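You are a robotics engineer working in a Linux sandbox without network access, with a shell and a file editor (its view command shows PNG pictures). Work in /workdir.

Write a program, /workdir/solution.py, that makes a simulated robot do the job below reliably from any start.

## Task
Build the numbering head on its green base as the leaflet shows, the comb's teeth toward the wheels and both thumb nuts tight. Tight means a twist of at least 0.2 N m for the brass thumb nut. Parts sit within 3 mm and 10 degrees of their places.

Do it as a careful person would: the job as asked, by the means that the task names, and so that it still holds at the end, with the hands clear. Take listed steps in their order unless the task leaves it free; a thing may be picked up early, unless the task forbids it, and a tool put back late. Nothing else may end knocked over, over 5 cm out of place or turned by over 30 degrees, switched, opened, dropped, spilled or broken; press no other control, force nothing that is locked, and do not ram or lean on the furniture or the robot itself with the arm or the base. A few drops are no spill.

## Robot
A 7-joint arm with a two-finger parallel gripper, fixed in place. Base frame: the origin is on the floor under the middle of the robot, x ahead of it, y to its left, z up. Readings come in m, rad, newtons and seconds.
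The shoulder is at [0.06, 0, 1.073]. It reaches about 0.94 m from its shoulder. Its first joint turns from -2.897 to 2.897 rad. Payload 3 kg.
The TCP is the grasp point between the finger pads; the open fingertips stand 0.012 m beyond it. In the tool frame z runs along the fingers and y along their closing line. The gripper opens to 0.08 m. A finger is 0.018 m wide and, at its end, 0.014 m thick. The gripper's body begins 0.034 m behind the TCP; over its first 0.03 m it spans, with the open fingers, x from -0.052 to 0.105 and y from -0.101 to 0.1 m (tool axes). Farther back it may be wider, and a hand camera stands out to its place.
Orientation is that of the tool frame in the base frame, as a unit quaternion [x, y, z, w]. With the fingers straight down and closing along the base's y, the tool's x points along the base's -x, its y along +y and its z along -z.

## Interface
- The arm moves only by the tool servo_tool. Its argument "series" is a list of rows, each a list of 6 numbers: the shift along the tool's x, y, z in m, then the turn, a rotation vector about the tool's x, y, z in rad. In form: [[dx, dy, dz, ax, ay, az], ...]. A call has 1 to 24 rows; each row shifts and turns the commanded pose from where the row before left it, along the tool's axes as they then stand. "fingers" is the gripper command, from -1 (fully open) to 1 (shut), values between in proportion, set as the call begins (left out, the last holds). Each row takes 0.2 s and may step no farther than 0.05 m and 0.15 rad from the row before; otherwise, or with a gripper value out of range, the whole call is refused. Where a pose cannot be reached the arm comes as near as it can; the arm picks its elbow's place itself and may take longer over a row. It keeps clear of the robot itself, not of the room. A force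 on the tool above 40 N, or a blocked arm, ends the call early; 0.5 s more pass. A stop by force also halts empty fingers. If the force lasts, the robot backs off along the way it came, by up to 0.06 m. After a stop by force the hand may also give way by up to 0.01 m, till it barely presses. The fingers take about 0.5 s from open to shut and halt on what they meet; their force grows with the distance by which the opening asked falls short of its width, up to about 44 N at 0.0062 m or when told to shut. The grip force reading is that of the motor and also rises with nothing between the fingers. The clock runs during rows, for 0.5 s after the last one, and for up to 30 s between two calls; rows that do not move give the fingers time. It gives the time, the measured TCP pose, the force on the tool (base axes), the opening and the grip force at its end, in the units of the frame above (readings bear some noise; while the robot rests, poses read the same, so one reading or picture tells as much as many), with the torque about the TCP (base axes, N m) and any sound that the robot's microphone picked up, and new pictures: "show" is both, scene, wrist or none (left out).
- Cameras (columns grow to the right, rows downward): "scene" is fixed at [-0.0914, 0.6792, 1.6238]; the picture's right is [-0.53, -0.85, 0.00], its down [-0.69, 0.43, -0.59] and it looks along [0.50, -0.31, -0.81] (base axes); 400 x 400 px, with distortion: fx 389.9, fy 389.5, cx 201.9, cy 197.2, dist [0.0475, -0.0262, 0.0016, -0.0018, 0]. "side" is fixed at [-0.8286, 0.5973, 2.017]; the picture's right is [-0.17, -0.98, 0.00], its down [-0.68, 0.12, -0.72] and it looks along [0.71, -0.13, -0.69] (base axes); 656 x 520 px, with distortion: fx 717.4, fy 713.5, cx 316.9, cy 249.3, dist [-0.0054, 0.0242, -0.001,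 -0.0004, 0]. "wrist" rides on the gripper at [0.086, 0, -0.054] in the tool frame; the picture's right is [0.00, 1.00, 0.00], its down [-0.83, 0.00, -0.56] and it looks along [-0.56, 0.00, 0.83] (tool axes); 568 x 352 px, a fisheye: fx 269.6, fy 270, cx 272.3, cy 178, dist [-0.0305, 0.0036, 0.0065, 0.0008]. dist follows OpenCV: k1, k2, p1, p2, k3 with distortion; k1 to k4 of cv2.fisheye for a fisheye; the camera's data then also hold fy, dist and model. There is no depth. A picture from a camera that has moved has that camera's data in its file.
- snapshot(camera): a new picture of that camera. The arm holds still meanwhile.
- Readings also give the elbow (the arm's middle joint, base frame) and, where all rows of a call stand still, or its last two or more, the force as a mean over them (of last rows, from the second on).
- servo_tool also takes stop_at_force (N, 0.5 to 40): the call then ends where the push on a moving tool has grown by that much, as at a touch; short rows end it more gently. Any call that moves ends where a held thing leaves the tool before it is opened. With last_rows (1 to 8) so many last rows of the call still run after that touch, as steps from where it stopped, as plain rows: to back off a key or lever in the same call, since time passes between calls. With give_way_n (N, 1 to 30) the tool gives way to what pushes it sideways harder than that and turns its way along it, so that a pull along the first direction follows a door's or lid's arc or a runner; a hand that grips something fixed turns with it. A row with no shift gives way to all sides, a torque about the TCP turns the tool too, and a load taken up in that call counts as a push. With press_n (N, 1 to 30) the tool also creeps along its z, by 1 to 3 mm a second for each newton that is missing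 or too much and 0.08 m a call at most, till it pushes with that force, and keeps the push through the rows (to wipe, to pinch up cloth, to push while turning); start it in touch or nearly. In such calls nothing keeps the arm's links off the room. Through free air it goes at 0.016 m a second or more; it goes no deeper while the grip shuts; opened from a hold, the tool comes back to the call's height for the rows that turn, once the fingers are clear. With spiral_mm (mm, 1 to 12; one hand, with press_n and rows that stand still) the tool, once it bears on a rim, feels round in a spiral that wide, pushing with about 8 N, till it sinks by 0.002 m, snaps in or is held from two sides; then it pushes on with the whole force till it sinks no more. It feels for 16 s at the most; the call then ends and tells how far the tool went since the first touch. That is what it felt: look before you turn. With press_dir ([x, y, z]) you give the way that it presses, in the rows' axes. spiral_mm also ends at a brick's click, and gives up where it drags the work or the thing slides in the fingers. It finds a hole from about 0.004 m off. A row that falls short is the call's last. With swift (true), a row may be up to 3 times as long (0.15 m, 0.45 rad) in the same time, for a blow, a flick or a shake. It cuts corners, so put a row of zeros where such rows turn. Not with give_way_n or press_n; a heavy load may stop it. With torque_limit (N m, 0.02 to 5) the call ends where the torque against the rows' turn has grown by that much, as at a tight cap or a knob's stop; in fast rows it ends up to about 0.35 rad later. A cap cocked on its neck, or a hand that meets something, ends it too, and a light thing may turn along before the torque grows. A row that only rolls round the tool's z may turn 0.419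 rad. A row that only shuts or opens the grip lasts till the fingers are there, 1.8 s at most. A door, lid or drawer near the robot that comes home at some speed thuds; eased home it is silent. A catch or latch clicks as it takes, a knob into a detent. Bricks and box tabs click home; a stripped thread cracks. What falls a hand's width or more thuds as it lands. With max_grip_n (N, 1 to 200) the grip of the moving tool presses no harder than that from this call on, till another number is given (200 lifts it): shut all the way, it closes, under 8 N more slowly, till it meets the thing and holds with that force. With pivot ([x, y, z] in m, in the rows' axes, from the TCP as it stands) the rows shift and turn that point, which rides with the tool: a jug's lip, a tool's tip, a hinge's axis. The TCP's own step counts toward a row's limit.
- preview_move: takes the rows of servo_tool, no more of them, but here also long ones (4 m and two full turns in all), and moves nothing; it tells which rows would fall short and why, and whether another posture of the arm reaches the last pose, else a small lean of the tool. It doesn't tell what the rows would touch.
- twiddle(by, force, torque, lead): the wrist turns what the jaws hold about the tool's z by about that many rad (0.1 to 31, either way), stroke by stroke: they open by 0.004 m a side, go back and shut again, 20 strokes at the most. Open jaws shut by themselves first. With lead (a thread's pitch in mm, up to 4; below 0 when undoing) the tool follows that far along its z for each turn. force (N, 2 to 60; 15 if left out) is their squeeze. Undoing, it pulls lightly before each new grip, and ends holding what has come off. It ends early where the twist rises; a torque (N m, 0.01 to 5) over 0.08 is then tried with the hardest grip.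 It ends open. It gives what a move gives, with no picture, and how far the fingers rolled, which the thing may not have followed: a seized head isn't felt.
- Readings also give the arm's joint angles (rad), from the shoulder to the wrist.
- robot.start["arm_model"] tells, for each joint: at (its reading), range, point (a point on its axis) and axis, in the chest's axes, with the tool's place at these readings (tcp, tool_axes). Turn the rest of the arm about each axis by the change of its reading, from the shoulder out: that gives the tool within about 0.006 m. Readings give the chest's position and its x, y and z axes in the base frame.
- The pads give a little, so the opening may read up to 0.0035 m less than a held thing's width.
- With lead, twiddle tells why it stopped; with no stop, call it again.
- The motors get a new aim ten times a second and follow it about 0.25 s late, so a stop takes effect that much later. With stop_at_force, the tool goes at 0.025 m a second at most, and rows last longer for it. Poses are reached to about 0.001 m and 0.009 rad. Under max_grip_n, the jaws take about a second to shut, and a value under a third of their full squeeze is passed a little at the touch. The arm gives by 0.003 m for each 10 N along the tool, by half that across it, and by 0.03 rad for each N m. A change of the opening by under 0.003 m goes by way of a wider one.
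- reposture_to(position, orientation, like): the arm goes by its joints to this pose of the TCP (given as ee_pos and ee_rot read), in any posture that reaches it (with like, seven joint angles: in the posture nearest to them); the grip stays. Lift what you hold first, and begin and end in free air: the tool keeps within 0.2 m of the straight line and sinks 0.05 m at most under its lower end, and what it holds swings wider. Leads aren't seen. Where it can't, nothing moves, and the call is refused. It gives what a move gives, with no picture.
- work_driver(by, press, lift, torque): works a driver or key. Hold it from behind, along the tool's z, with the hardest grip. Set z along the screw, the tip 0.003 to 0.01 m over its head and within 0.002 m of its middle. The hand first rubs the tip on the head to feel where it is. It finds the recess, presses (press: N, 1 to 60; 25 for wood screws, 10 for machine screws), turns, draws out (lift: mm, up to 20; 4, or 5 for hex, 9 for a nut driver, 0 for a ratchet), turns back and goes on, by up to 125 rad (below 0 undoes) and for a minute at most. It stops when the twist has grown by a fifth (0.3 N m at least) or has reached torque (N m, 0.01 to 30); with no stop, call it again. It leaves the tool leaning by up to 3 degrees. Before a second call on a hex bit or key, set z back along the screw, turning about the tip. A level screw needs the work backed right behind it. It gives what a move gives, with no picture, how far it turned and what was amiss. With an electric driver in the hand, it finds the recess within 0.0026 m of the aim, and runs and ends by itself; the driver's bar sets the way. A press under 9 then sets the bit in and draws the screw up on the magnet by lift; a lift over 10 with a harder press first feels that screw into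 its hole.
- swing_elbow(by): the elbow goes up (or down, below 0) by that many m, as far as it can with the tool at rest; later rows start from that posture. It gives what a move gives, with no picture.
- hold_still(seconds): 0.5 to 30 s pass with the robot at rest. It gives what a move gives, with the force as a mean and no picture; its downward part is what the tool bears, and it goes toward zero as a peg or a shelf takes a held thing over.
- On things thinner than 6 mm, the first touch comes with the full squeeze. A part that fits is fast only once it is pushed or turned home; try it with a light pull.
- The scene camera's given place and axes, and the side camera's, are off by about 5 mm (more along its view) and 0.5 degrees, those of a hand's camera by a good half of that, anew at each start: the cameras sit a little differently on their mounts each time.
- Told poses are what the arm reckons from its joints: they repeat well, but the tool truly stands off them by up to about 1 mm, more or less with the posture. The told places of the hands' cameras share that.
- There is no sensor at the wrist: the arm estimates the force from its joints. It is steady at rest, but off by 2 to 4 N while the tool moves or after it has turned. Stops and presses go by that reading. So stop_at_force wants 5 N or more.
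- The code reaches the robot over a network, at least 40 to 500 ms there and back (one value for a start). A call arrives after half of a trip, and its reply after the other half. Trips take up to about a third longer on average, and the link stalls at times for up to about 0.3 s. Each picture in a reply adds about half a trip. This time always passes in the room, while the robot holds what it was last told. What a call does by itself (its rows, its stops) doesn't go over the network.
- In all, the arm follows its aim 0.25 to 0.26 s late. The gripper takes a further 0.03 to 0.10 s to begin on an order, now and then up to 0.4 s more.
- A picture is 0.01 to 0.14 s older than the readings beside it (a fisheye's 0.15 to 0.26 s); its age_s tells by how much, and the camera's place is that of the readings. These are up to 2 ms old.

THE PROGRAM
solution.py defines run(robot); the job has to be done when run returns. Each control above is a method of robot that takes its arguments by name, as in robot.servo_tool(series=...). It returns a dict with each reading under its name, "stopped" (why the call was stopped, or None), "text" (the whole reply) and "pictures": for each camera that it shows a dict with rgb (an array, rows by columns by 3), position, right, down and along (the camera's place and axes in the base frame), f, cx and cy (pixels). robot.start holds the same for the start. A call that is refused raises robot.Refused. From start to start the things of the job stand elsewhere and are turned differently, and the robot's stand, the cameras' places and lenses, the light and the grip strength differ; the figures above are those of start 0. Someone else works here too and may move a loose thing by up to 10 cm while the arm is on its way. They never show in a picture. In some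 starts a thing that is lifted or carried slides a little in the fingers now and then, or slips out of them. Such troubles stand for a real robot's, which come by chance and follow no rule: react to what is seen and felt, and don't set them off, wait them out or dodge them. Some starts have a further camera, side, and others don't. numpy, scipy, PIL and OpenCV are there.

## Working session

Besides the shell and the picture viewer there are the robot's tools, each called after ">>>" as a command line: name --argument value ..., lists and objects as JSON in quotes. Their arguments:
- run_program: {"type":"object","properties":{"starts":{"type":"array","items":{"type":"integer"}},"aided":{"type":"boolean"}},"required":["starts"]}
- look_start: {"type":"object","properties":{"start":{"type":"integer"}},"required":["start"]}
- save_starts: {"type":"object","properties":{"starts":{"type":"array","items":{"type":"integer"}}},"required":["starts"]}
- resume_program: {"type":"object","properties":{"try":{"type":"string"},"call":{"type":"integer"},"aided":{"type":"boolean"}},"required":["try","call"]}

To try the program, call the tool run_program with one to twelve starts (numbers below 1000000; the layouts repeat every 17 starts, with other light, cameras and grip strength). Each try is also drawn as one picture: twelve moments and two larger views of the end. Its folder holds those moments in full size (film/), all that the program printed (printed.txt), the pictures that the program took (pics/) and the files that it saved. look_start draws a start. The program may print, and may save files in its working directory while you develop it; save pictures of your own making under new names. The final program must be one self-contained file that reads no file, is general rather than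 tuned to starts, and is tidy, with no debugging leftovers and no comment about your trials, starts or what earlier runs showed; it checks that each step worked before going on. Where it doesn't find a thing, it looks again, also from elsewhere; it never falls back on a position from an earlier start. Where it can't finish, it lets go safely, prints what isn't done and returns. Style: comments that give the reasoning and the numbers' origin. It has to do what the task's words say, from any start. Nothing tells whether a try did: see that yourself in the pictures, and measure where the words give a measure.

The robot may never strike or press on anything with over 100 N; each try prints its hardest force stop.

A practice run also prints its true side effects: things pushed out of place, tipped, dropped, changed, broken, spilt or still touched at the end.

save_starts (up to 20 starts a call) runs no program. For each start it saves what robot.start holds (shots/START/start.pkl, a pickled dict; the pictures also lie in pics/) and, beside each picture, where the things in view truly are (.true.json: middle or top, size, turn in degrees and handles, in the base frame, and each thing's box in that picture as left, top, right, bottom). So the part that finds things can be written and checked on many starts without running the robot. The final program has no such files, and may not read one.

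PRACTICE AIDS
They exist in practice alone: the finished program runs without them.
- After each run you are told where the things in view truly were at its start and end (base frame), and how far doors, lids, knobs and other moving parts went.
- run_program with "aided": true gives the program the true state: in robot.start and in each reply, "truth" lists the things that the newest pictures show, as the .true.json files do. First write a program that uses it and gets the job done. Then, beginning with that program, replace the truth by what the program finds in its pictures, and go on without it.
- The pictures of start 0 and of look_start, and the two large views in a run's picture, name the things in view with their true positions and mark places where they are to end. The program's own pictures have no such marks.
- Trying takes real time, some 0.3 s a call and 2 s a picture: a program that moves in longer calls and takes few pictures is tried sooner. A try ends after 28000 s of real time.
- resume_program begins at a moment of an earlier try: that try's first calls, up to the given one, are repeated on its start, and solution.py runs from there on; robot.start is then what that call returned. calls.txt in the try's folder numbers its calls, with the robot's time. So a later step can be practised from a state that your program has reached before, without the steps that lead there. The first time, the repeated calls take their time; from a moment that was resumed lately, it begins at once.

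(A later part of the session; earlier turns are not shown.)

```bash
cd /workdir; cat solution.py | sed -n 1,620p
```

```text
"""Builds the numbering head on its green base, as the leaflet shows.

Five times a black ratchet and a steel wheel go on the middle post, and then the brass wheel. The sleeve
goes on the round side post and the comb on the square one, teeth toward the wheels. The red plate goes
over all three posts, and two thumb nuts hold it down.

The parts have about half a millimetre of play on their posts, less than the cameras' told places are good
for. So the hand's camera is first calibrated on the base. Everything is then measured with it, by laying a
model's edges on the picture: each part before the grip, the part in the fingers together with the base
before it is lowered, and the part on its seat. What has slipped, or has been moved, is looked for, gripped
as it lies, and set upright on the bare table if it can't go to its post that way.

Lengths are in m and angles in rad, unless marked with MM.
"""
import contextlib
import copy
import itertools

import cv2
import numpy as np
from scipy.ndimage import maximum_filter1d
from scipy.spatial import ConvexHull
from scipy.spatial.transform import Rotation

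MM = 0.001
UP = np.array([0.0, 0.0, 1.0])
STILL = [0.0] * 6
ALL_ROUND = np.arange(24) * np.pi / 12
FAINT = 4.0  # grey levels per pixel: a slope of this size counts as half an edge
ARM_ERROR = 0.5 * MM    # the spread of the tool's true place about the told one, from posture to posture
RELEASE = 12 * MM   # how much wider than a part the fingers open to let it go
HAND_SPAN = 0.2     # how far from its fingers a leaning hand needs room
# Where to aim, one after the other, when a part misses its post: the tips' chamfers catch 1.5 mm.
NUDGES = 1.4 * MM * np.array([(0, 0, 0), (1, 0, 0), (-1, 0, 0), (0, 1, 0), (0, -1, 0),
                              (1, 1, 0), (-1, -1, 0), (1, -1, 0), (-1, 1, 0)])


class Trouble(Exception):
    """Something did not work, and is worth another attempt."""


class Lost(Exception):
    """The job can't go on."""


def first(pair):
    return pair[0]


def unit(v):
    v = np.asarray(v, float)
    return v / np.maximum(np.linalg.norm(v, axis=-1, keepdims=True), 1e-12)


def turn(vector):
    return Rotation.from_rotvec(vector).as_matrix()


def turn_z(angle):
    c, s = np.cos(angle), np.sin(angle)
    return np.array([[c, -s, 0], [s, c, 0], [0, 0, 1.0]])


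def rotvec(R):
    return Rotation.from_matrix(R).as_rotvec()


def wrap(angle):
    return (angle + np.pi) % (2 * np.pi) - np.pi


def bearing(v):
    return float(np.arctan2(v[1], v[0]))


def heading(angle):
    return np.array([np.cos(angle), np.sin(angle), 0.0])


def flat_distance(a, b):
    return float(np.hypot(a[0] - b[0], a[1] - b[1]))


def at_height(p, z):
    return np.array([p[0], p[1], z])


def swing(a, b):
    """The rotation vector of the shortest turn from direction a to direction b."""
    axis = np.cross(a, b)
    return unit(axis) * np.arctan2(np.linalg.norm(axis), np.dot(a, b))


def tool_axes(yaw, pitch=0.0):
    """Fingers down with the camera looking toward yaw; a positive pitch raises the camera."""
    return turn_z(yaw) @ np.diag([-1.0, 1.0, -1.0]) @ turn([0, pitch, 0])


class Frame:
    """A rigid placement: origin p, and axes as the columns of R."""

    def __init__(self, p=(0, 0, 0), R=np.eye(3)):
        self.p, self.R = np.array(p, float), np.array(R, float)

    def __matmul__(self, other):
        return Frame(self.p + self.R @ other.p, self.R @ other.R)

    def inverse(self):
        return Frame(-self.R.T @ self.p, self.R.T)

    def out(self, points):
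        return np.asarray(points, float) @ self.R.T + self.p

    def into(self, points):
        return (np.asarray(points, float) - self.p) @ self.R

    def moved(self, shift):
        return Frame(self.p + shift, self.R)

    def raised(self, height):
        return self.moved(height * UP)

    def spun(self, angle):
        return Frame(self.p, self.R @ turn_z(angle))

    def nudged(self, d):
        """Shifted by d[:3] and turned by d[3:], both in its own axes."""
        return self @ Frame(d[:3], turn(d[3:6]))


def hand_boxes(opening, tip=12):
    """The hand as boxes (low corner, high corner) in the tool frame: fingers, body, camera.

    The spans are the maker's; touching a table at a slant shows that the outer corners are set back."""
    h = opening / 2 / MM
    fingers = [[(-9.5, h, -6), (9.5, h + 14, tip)], [(-11, h + 2, -34), (11, h + 26, -5)]]
    fingers += [[(lo[0], -hi[1], lo[2]), (hi[0], -lo[1], hi[2])] for lo, hi in fingers]
    body = [[(-43, -91, -200), (30, 91, -34)], [(-52, -101, -350), (30, 101, -42)]]
    camera = [[(30, -35, -200), (78, 35, -34)], [(30, -35, -350), (106, 35, -48)]]
    return MM * np.array(fingers + body + camera)


def distance_to_box(box, origin, rays):
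    """How far each ray runs before it enters the box; infinite where it misses."""
    planes = np.array([(corner - origin) / (rays + 1e-9) for corner in box])
    near, far = planes.min(0).max(-1), planes.max(0).min(-1)
    return np.where((near < far) & (far > 0), near, np.inf)


class View:
    """A picture, its lens, and the camera's frame (axes: right, down, along)."""

    def __init__(self, picture):
        self.rgb = np.asarray(picture["rgb"], np.float32)
        axes = np.array([picture[k] for k in ("right", "down", "along")], float).T
        self.eye = Frame(picture["position"], Rotation.from_matrix(axes).as_matrix())
        self.focal = np.array([picture["f"], picture.get("fy", picture["f"])])
        self.centre = np.array([picture["cx"], picture["cy"]])
        self.dist = np.r_[picture.get("dist", []), np.zeros(5)][:5]
        self.fisheye = picture.get("model") == "fisheye"
        # How far each pixel sees before something known is in the way.
        self.depth = np.zeros(self.rgb.shape[:2], np.float32)
        self.depth[2:-2, 2:-2] = 10
        # Where glare has burnt the picture out, the lack of an edge tells nothing.
        self.burnt = cv2.erode(np.uint8(self.rgb.min(2) > 240), np.ones((5, 5)))
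        # Blur mixes light, not pixel values, so edges are placed truly only with gamma undone.
        light = cv2.GaussianBlur((self.rgb / 255) ** 2.2, (0, 0), 0.6)
        self.slopes = [cv2.Scharr(light, -1, dx, 1 - dx) / 32 for dx in (1, 0)]
        self.faint = FAINT * 2.2 / 255 * (cv2.GaussianBlur(light.mean(2), (0, 0), 1.5) + 0.003) ** (1.2 / 2.2)

    def project(self, q):
        """The pixels of points given in the camera's frame."""
        k = self.dist
        if self.fisheye:
            r = np.maximum(np.hypot(q[..., 0], q[..., 1]), 1e-9)
            a = np.minimum(np.arctan2(r, q[..., 2]), 1.5)
            bent = a * np.polyval([k[3], k[2], k[1], k[0], 1], a * a)
            return q[..., :2] * (bent / r)[..., None] * self.focal + self.centre
        x, y = (np.clip(q[..., i] / np.maximum(q[..., 2], 1e-6), -1.2, 1.2) for i in (0, 1))
        r2 = x * x + y * y
        s = np.polyval([k[4], k[1], k[0], 1], r2)
        xy = np.stack([x * s + 2 * k[2] * x * y + k[3] * (r2 + 2 * x * x),
                       y * s + 2 * k[3] * x * y + k[2] * (r2 + 2 * y * y)], -1)
        return xy * self.focal + self.centre

    def rays(self, pixels):
        """The directions, in its own frame, in which the fisheye sees these pixels."""
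        xy = (np.asarray(pixels, float) - self.centre) / self.focal
        k, bent = self.dist, np.linalg.norm(xy, axis=-1, keepdims=True)
        a = bent
        for _ in range(6):
            a = bent / np.polyval([k[3], k[2], k[1], k[0], 1], a * a)
        return np.concatenate([unit(xy) * np.sin(a), np.cos(a)], -1)

    def ride(self, tool, mount, opening):
        """Puts the camera on the hand, and notes what the hand and the lens's dark rim hide."""
        self.tool, self.eye = tool, tool @ mount
        height, width = self.depth.shape
        rays = self.rays(np.dstack(np.meshgrid(np.arange(0.5, width, 2), np.arange(0.5, height, 2))))
        depth = np.where(rays[..., 2] > 0.49, 10.0, 0.0)
        for box in hand_boxes(opening)[:-2]:
            depth = np.minimum(depth, distance_to_box(box + [[-MM], [MM]], mount.p, rays @ mount.R.T))
        depth = cv2.resize(depth.astype(np.float32), (width, height), interpolation=cv2.INTER_NEAREST)
        self.depth = np.minimum(self.depth, cv2.erode(depth, np.ones((3, 3))))
        return self

    def covered(self, parts):
        """The pixels that these parts take up, and 3 more all round."""
        mask = np.zeros(self.depth.shape, np.uint8)
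        for part in parts:
            cv2.fillConvexPoly(mask, cv2.convexHull(np.int32(np.round(self.project(self.eye.into(part.points))))), 1)
        return cv2.dilate(mask, np.ones((7, 7)))

    def behind(self, parts):
        """The same view, without what these parts hide."""
        view = copy.copy(self)
        for part in parts:
            nearest = np.linalg.norm(part.points - self.eye.p, axis=1).min()
            view.depth = np.float32(np.where(self.covered([part]), np.minimum(view.depth, nearest), view.depth))
        return view

    @staticmethod
    def read(image, pixels, how=cv2.INTER_LINEAR):
        uv = np.asarray(pixels, np.float32)
        flat = np.resize(uv.reshape(-1, 2), (uv.size // 2048 + 1, 1024, 2))
        values = cv2.remap(image, flat, None, how).reshape(-1, *image.shape[2:])
        return values[:uv.size // 2].reshape(uv.shape[:-1] + image.shape[2:])

    def locate(self, q):
        """The pixels of points in the camera's frame, and whether the camera can see them."""
        pixels = self.project(q)
        return pixels, np.linalg.norm(q, axis=-1) < self.read(self.depth, pixels, cv2.INTER_NEAREST)

    def colours(self, points):
        pixels, seen = self.locate(self.eye.into(points))
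        return self.read(self.rgb, pixels), seen

    def edge(self, pixels, normals, how=cv2.INTER_LINEAR):
        """The slope across these normals, and how clearly (-1 to 1) an edge runs that way."""
        gx, gy = (self.read(s, pixels, how) for s in self.slopes)
        across = ((gx * normals[..., :1] + gy * normals[..., 1:]) ** 2).sum(-1)
        whole = (gx * gx + gy * gy).sum(-1)
        return np.sqrt(across), (2 * across - whole) / (whole + self.read(self.faint, pixels) ** 2 + 1e-12)


def polygon(radius, sides=32, x=0.0, y=0.0, start=0.0):
    angles = start + np.arange(sides) * 2 * np.pi / sides
    return np.c_[x + radius * np.cos(angles), y + radius * np.sin(angles)]


def rectangle(half_x, half_y, x=0.0):
    return np.array([(1, 1), (-1, 1), (-1, -1), (1, -1)]) * (half_x, half_y) + (x, 0)


class Shape:
    """Points along a thing's edges, each with its direction and the two faces that meet there.

    Measures are given in mm, from the middle of the top face."""

    def __init__(self, behind=None):
        self.rows = np.zeros((0, 13))
        self.behind = behind    # a box that may hide some of the points

    @property
    def points(self):
        return self.rows[:, :3]

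    def line(self, a, b, face, other, smooth=False):
        n = max(1, round(np.linalg.norm(b - a) / 2.5))
        points = a + np.outer((np.arange(n) + 0.5) / n, b - a)
        rest = np.tile(np.r_[unit(b - a), face, other, smooth], (n, 1))
        self.rows = np.r_[self.rows, np.c_[points * MM, rest]]

    def rim(self, corners, z=0.0, face=UP):
        for a, b in zip(corners, np.roll(corners, -1, 0)):
            self.line(at_height(a, z), at_height(b, z), face, face)
        return self

    def prism(self, corners, top, bottom, ends=True):
        """Sides with many corners count as round: only their outline shows."""
        corners = np.c_[corners, np.zeros(len(corners))]
        for before, a, b in zip(np.roll(corners, 1, 0), corners, np.roll(corners, -1, 0)):
            side = np.cross(unit(b - a), UP)
            self.line(a + UP * top, a + UP * bottom, np.cross(unit(a - before), UP), side, len(corners) > 4)
            if ends:
                self.line(a + UP * top, b + UP * top, UP, side)
                self.line(a + UP * bottom, b + UP * bottom, -UP, side)
        return self

    def facing(self, eye):
        """The points and directions of the edges that are turned toward an eye at this place."""
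        points, tangents, face, other = (self.rows[:, i:i + 3] for i in (0, 3, 6, 9))
        a, b = (((eye - points) * normal).sum(1) > 0 for normal in (face, other))
        shown = np.where(self.rows[:, 12] > 0, a ^ b, a | b)
        if self.behind is not None:
            shown &= distance_to_box(self.behind, eye, points - eye) > 1
        return points[shown], tangents[shown]


def draw(shape, view, frame):
    """For a shape placed in the camera's frame: its visible points, their pixels and normals."""
    points, tangents = shape.facing(frame.inverse().p)
    pixels, seen = view.locate(frame.out(points))
    way = unit(view.project(frame.out(points + 1e-4 * tangents)) - pixels)
    return points[seen], pixels[seen], way[seen, ::-1] * (1, -1)


def match(view, pixels, normals, reach):
    """How far along its normal each pixel is from the likeliest edge, and how clear that edge is."""
    steps = np.arange(-reach - 0.5, reach + 0.6, 0.5)
    slope, clear = view.edge(pixels[:, None] + normals[:, None] * steps[:, None], normals[:, None], cv2.INTER_CUBIC)
    before, middle, after = slope[:, :-2], slope[:, 1:-1], slope[:, 2:]
    clear = np.where((middle >= before) & (middle > after), clear[:, 1:-1], 0)
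    best = np.arange(len(pixels)), np.argmax(clear * np.exp(-0.5 * (steps[1:-1] / reach) ** 2), 1)
    bend = np.minimum(before - 2 * middle + after, -1e-9)[best]
    return steps[1:-1][best[1]] + np.clip(0.25 * (before - after)[best] / bend, -0.5, 0.5), np.maximum(clear[best], 0)


def slide(view, pixels, normals, reach):
    """The shift, within reach, that lays a whole outline best on the picture's edges."""
    steps = np.arange(-reach, reach + 1)
    shifts = np.dstack(np.meshgrid(steps, steps)).reshape(-1, 2)
    clear = view.edge(pixels + shifts[:, None], normals)[1].sum(1)
    return shifts[np.argmax(clear * (1 - 0.1 * (shifts ** 2).sum(1) / reach ** 2))]


def solve(shape, views, seen_as, sigma, reaches):
    """Fits the numbers x, of spread sigma, so that seen_as(x, i) lays the shape on the edges of view i."""
    sigma = np.asarray(sigma, float)
    x, free = np.zeros(len(sigma)), np.flatnonzero(sigma)
    for reach in reaches:
        slopes, misses, weights = [], [], []
        for i, view in enumerate(views):
            points, pixels, normals = draw(shape, view, seen_as(x, i))
            shift = slide(view, pixels, normals, reach) if reach > 3 else np.zeros(2)
            miss, weight = match(view, pixels + shift, normals, min(reach, 3))
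            moved = [view.project(seen_as(x + 0.01 * d, i).out(points)) for d in np.diag(sigma)[free]]
            slopes.append(((np.array(moved) - pixels) * normals).sum(2).T / 0.01)
            misses.append(miss + normals @ shift)
            weights.append(weight ** 2)
        J, miss, weight = map(np.concatenate, (slopes, misses, weights))
        step = np.zeros(len(free))
        for scale in np.geomspace(reach, 0.25 * min(reach, 4), 8):
            # Neighbouring points err alike, so each counts as good to 1 pixel only.
            w = weight / (1 + ((miss - J @ step) / scale) ** 2)
            step = np.linalg.solve(J.T @ (J * w[:, None]) + np.eye(len(free)), J.T @ (w * miss) - x[free] / sigma[free])
        x[free] += step * sigma[free]
    return x


def borne_out(shape, view, frame):
    """For each visible point of a placed shape: how well (0 to 1) an edge in the picture lies there."""
    _, pixels, normals = draw(shape, view, view.eye.inverse() @ frame)
    miss, clear = match(view, pixels, normals, 1.5)
    return (clear * np.exp(-0.5 * (miss / 0.7) ** 2))[view.read(view.burnt, pixels, cv2.INTER_NEAREST) == 0]


def support(shape, views, frames):
    """The share of a shape's visible edges that the pictures bear out, with one placement for each."""
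    found = np.concatenate([borne_out(shape, view, frame) for view, frame in zip(views, frames)])
    return float(found.sum() / max(len(found), 30))


def fit(shape, views, frame, sigma, reaches=(4, 3, 2, 1.5, 1.5)):
    """Fits a shape's pose from a guess with this spread, and gives its support and the pose."""
    def placed(x, i):
        return frame.nudged(x).moved(x[6 + 3 * i:9 + 3 * i])

    slack = [ARM_ERROR * (len(views) > 1)] * 3 * len(views)
    x = solve(shape, views, lambda x, i: views[i].eye.inverse() @ placed(x, i), list(sigma) + slack, reaches)
    return support(shape, views, [placed(x, i) for i in range(len(views))]), frame.nudged(x)


class Arm:
    """Moves the tool to poses in the base frame, takes pictures and keeps the newest readings."""

    def __init__(self, robot):
        self.robot = robot
        self.take_over(robot.start)
        self.mount = self.pose.inverse() @ View(robot.start["pictures"]["wrist"]).eye
        model = robot.start["arm_model"]
        _, shoulder, _, elbow, wrist, _, _ = np.array(model["point"]) + robot.start["chest position"]
        self.shoulder = shoulder
        self.upper, self.fore = np.linalg.norm(elbow - shoulder), np.linalg.norm(wrist - elbow)
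        x, y, z = self.pose.into(wrist)
        self.wrist_back, self.wrist_aside = -z, np.hypot(x, y)
        # The yaw, counted from the arm's bearing, at which the last joint is in mid-range.
        self.mid_yaw = -np.mean(model["range"][-1])
        self.least_bend = self.wrist_bend(self.pose) - (robot.start["joint angles"][5] - model["range"][5][0]) + 0.04

    @property
    def pose(self):
        return Frame(self.now["ee_pos"], Rotation.from_quat(self.now["ee_rot"]).as_matrix())

    @property
    def opening(self):
        return self.now["opening"]

    def take_over(self, reply):
        """Goes on from the readings after a call whose commanded pose isn't known."""
        self.now = reply
        self.aim, self.settled = self.pose, 1

    def wrist_from_shoulder(self, pose):
        """How far the wrist is from the shoulder, and the angle between that way and the tool's axis."""
        x, y, z = pose.into(self.shoulder)
        across, along = np.hypot(x, y) - self.wrist_aside, -z - self.wrist_back
        return np.hypot(across, along), np.arctan2(across, along)

    def spare_reach(self, pose):
        """The last 15 mm of the arm's length don't count: they need a straight elbow, where it follows badly."""
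        return self.upper + self.fore - 15 * MM - self.wrist_from_shoulder(pose)[0]

    def wrist_bend(self, pose):
        """The angle from the tool's axis to the forearm, which the sixth joint limits as the tool points outward."""
        far, angle = self.wrist_from_shoulder(pose)
        return angle - np.arccos(np.clip((self.fore ** 2 + far ** 2 - self.upper ** 2) / (2 * self.fore * far), -1, 1))

    def yaw_and_lean(self, pose):
        """The hand's yaw from the middle of the last joint's range, and its lean as a rotation vector."""
        lean = swing(-UP, pose.R[:, 2])
        yaw = bearing(-(turn(-lean) @ pose.R)[:, 0])
        return wrap(yaw - bearing(pose.p - self.shoulder) - self.mid_yaw), lean

    def between(self, a, b, per_row=1):
        """Poses, so many to a row, on the line from the present pose a to b.

        The hand turns the way that its last joint can; that joint's reading tells which end of its range is near."""
        (yaw_a, lean_a), (yaw_b, lean_b) = self.yaw_and_lean(a), self.yaw_and_lean(b)
        by_joint = -self.now["joint angles"][6] - self.mid_yaw
        yaw_a = by_joint + wrap(yaw_a - by_joint)
        start = bearing(a.p - self.shoulder)
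        spin = yaw_b - yaw_a + wrap(bearing(b.p - self.shoulder) - start)
        rows = int(max(np.linalg.norm(b.p - a.p) / 0.047, (abs(spin) + np.linalg.norm(lean_b - lean_a)) / 0.14)) + 1
        return [Frame(a.p + s * (b.p - a.p),
                      turn(lean_a + s * (lean_b - lean_a)) @ tool_axes(start + self.mid_yaw + yaw_a + s * spin))
                for s in np.linspace(0, 1, rows * per_row + 1)[1:]]

    def rows(self, goals, step):
        """Rows along straight lines from the commanded pose through the goals."""
        rows, at = [], self.aim
        for goal in goals:
            shift, spin = goal.p - at.p, rotvec(at.R.T @ goal.R)
            n = int(np.ceil(max(np.linalg.norm(shift) / step, np.linalg.norm(spin) / 0.145, 1)))
            rows += [np.r_[(at.R @ turn(spin * i / n)).T @ shift / n, spin / n].tolist() for i in range(n)]
            at = goal
        return rows

    def go(self, *goals, step=0.048, still=0, **options):
        """Moves through the goals, and tells whether the tool arrived."""
        rows = self.rows(goals, step) + [STILL] * still
        for i in range(0, len(rows), 24):
            self.now = self.robot.servo_tool(series=rows[i:i + 24], **options)
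            if self.now["stopped"]:
                break
        miss = goals[-1].inverse() @ self.pose
        error = np.r_[miss.p, rotvec(miss.R)]
        if self.now["stopped"] or np.linalg.norm(error[:3]) > 6 * MM or np.linalg.norm(error[3:]) > 0.04:
            self.take_over(self.now)
            return False
        # Rows add to the commanded pose, which isn't told: it lies between the goal and the reading.
        self.settled = min(self.settled + 1, 4)
        self.aim = goals[-1].nudged(error / self.settled)
        return True

    def grip(self, opening, force=200):
        """Sets the fingers, with the tool at rest; an opening of 0 grips with that force, or all they have."""
        rows = [STILL] * (2 if force == 200 else 6)
        self.now = self.robot.servo_tool(series=rows, fingers=fingers_for(opening), max_grip_n=force)

    def is_wound_up(self):
        """Long turns let the joints that roll the upper arm and the forearm drift, till the others run out of range."""
        return max(abs(self.now["joint angles"][i]) for i in (2, 4)) > 1.2

    def unwind(self, pose):
        """Goes by the joints to a pose with the fingers down, in the plain posture that the arm started in."""
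        plain = self.robot.start["joint angles"]
        like = [bearing(pose.p - self.shoulder), 0, 0, plain[3], 0, plain[5], 0]
        with contextlib.suppress(self.robot.Refused):
            self.take_over(self.robot.reposture_to(position=pose.p.tolist(), like=like,
                                                   orientation=Rotation.from_matrix(pose.R).as_quat().tolist()))

    def look(self):
        picture = self.robot.snapshot(camera="wrist")["pictures"]["wrist"]
        return View(picture).ride(self.pose, self.mount, self.opening)

    def aimed_at(self, point, distance, R):
        """The pose that has this point in the middle of the picture, drawn in where it is out of reach."""
        pose = Frame(point - R @ self.mount.out([0, 0, distance]), R)
        for _ in range(40):
            if self.spare_reach(pose) > 15 * MM:
                break
            pose = pose.moved(0.01 * heading(bearing(self.shoulder - pose.p)))
        return pose


def fingers_for(opening):
    return float(np.clip(1 - opening / 0.04, -1, 1))


class Kind:
    """What is known of one sort of part. Measures are given in mm from the middle of its top face.

    rests:   the height of its top face over the table where it waits
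    repeats: how often its outline repeats in a full turn; 0 for round
    pinch:   how far under the top face the pads meet it, and how far beyond the TCP
    least:   the least share of its edges that a near picture has to bear out
    colour:  a test of its redness, yellowness and brightness (see `tint`)
    """

    def __init__(self, name, outline, height, holes, rests, repeats, pinch, least, colour):
        self.name, self.repeats, self.least, self.colour = name, repeats, least, colour
        self.height, self.rests, self.pinch = height * MM, rests * MM, np.multiply(pinch, MM)
        self.radius, self.width = np.linalg.norm(outline, axis=1).max() * MM, np.ptp(outline[:, 1]) * MM
        self.flat_sides = len(outline) == 4
        self.tall = self.height > 2 * self.radius
        self.shape = Shape().prism(outline, 0, -height)
        for hole in holes:
            self.shape.rim(hole).rim(hole, -height, -UP)
        self.body = self.shape.points
        # Where its colour is read: on the top face or, as that is small and may glare, half way down.
        ring = 0.75 * np.r_[outline, (outline + np.roll(outline, 1, 0)) / 2]
        self.face = np.c_[ring, np.full(len(ring), -height / 2 * self.tall)] * MM

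    def turned_over(self, frame):
        """The frame of a part that takes up the same space the other way up."""
        return frame @ Frame(-self.height * UP, turn([np.pi, 0, 0]))

    def spins(self):
        """Turns about its axis that are about 3 mm apart at its rim."""
        return np.arange(0, 2 * np.pi / self.repeats, 3 * MM / self.radius) if self.repeats else [0.0]


def is_black(red, yellow, bright):
    return bright < 80


def is_steel(red, yellow, bright):
    return (bright > 80) & (abs(red) < 0.2) & (abs(yellow) < 0.2)


def is_brass(red, yellow, bright):
    return (yellow > 0.25) & (red < 0.55)


def is_wood(red, yellow, bright):
    """Wood is two thirds as red as it is yellow, in any light; brass is yellower."""
    return (yellow > 0.15) & (abs(yellow - 1.5 * red) < 0.17)


def is_blue(red, yellow, bright):
    return (red < 0.05) & (yellow < 0.08)


def is_red(red, yellow, bright):
    return red > 0.55


# The parts' measures were taken from close pictures and from the fingers' opening.
SAW = np.hstack([polygon(15.5, 10), polygon(12.9, 10, start=0.11)]).reshape(-1, 2)
BORE, STUD_HOLES = [polygon(4.4, 12)], [polygon(3.6, 12, x) for x in (-43, 43)]
RATCHET = Kind("black ratchet", SAW, 4, BORE, 25, 10, (2, 6), 0.27, is_black)
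STEEL = Kind("steel wheel", polygon(19), 8, BORE, 29, 0, (4, 6), 0.43, is_steel)
BRASS = Kind("brass wheel", polygon(19), 8, BORE, 29, 0, (4, 6), 0.43, is_brass)
SLEEVE = Kind("sleeve", polygon(10, 24), 70, [polygon(3.4, 12)], 70, 0, (14, 4), 0.42, is_brass)
COMB = Kind("comb", rectangle(10, 10), 70, [rectangle(4.4, 4.4)], 70, 4, (14, 4), 0.38, is_blue)
PLATE = Kind("top plate", rectangle(58, 16), 6, BORE + STUD_HOLES, 22, 2, (3, 6), 0.43, is_red)
NUT = Kind("thumb nut", polygon(13, 24), 14, [polygon(3.1, 12)], 14, 0, (7, 8), 0.33, is_brass)
# These look the same either way up; a ratchet's teeth would point the wrong way round.
REVERSIBLE = STEEL, BRASS, SLEEVE, PLATE

# The nut's lowest 4 mm are a narrower boss, which shows only from below.
NUT.shape = Shape().prism(polygon(13, 24), 0, -10).rim(polygon(3.1, 12))
NUT.shape.rim(polygon(8, 24), -14, -UP).rim(polygon(3.1, 12), -14, -UP)

# The comb's five grey teeth point along its x, 12 mm apart like the ratchets that they face.
TEETH = Shape(behind=MM * np.array([(-10.5, -10.5, -70), (10.5, 10.5, 0.5)]))
for level, side in itertools.product(-19.5 - 12 * np.arange(5), (-1, 1)):
    TEETH.line(np.array([11, 5.7 * side, level]), np.array([22, 0.5 * side, level]), UP, -UP)
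COMB.body = np.r_[COMB.body, TEETH.points]
PLAIN_TEETH = 0.45  # in one near picture, teeth have an evidence of 0.46 to 0.8, and a bare side up to 0.37

# The base, from the middle of its red plate's top, 30 mm over the table; x runs to the square post.
BASE_HEIGHT, POST_PITCH, POST_TIP = 30 * MM, 43 * MM, 84 * MM
BASE = Shape().rim(rectangle(57.7, 15.8)).prism(polygon(4), 76, 8, ends=False)
for bolt in rectangle(60, 36):
    BASE.rim(polygon(4, 12, *bolt), -3.9)
SIDE_POSTS = Shape().prism(rectangle(4, 4, 43), 70, 4).prism(polygon(3, 24, -43), 78, 4, ends=False)
LEAFLET = 0.42, 0.30    # an A3 sheet on a stand


def seat(along, top, spin=0.0):
    return Frame((along, 0, top * MM), turn_z(spin))


# The leaflet's steps: each part and the place of its top face on the base.
STEPS = [step for i in range(5) for step in ((RATCHET, seat(0, 12 * i + 4)), (STEEL, seat(0, 12 * i + 12)))]
STEPS += [(BRASS, seat(0, 68)), (SLEEVE, seat(-POST_PITCH, 70)), (COMB, seat(POST_PITCH, 70, np.pi)),
          (PLATE, seat(0, 76)), (NUT, seat(-POST_PITCH, 90)), (NUT, seat(POST_PITCH, 90))]


class Part:
    """A part and where it lies."""

    def __init__(self, kind, frame):
        self.kind, self.frame = kind, frame

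    @property
    def points(self):
        return self.frame.out(self.kind.body)

    @property
    def middle(self):
        return self.frame.out([0, 0, -self.kind.height / 2])


class Load(Part):
    """A part in the fingers, with its frame in the tool's and its width between the pads."""

    def __init__(self, kind, frame, width):
```

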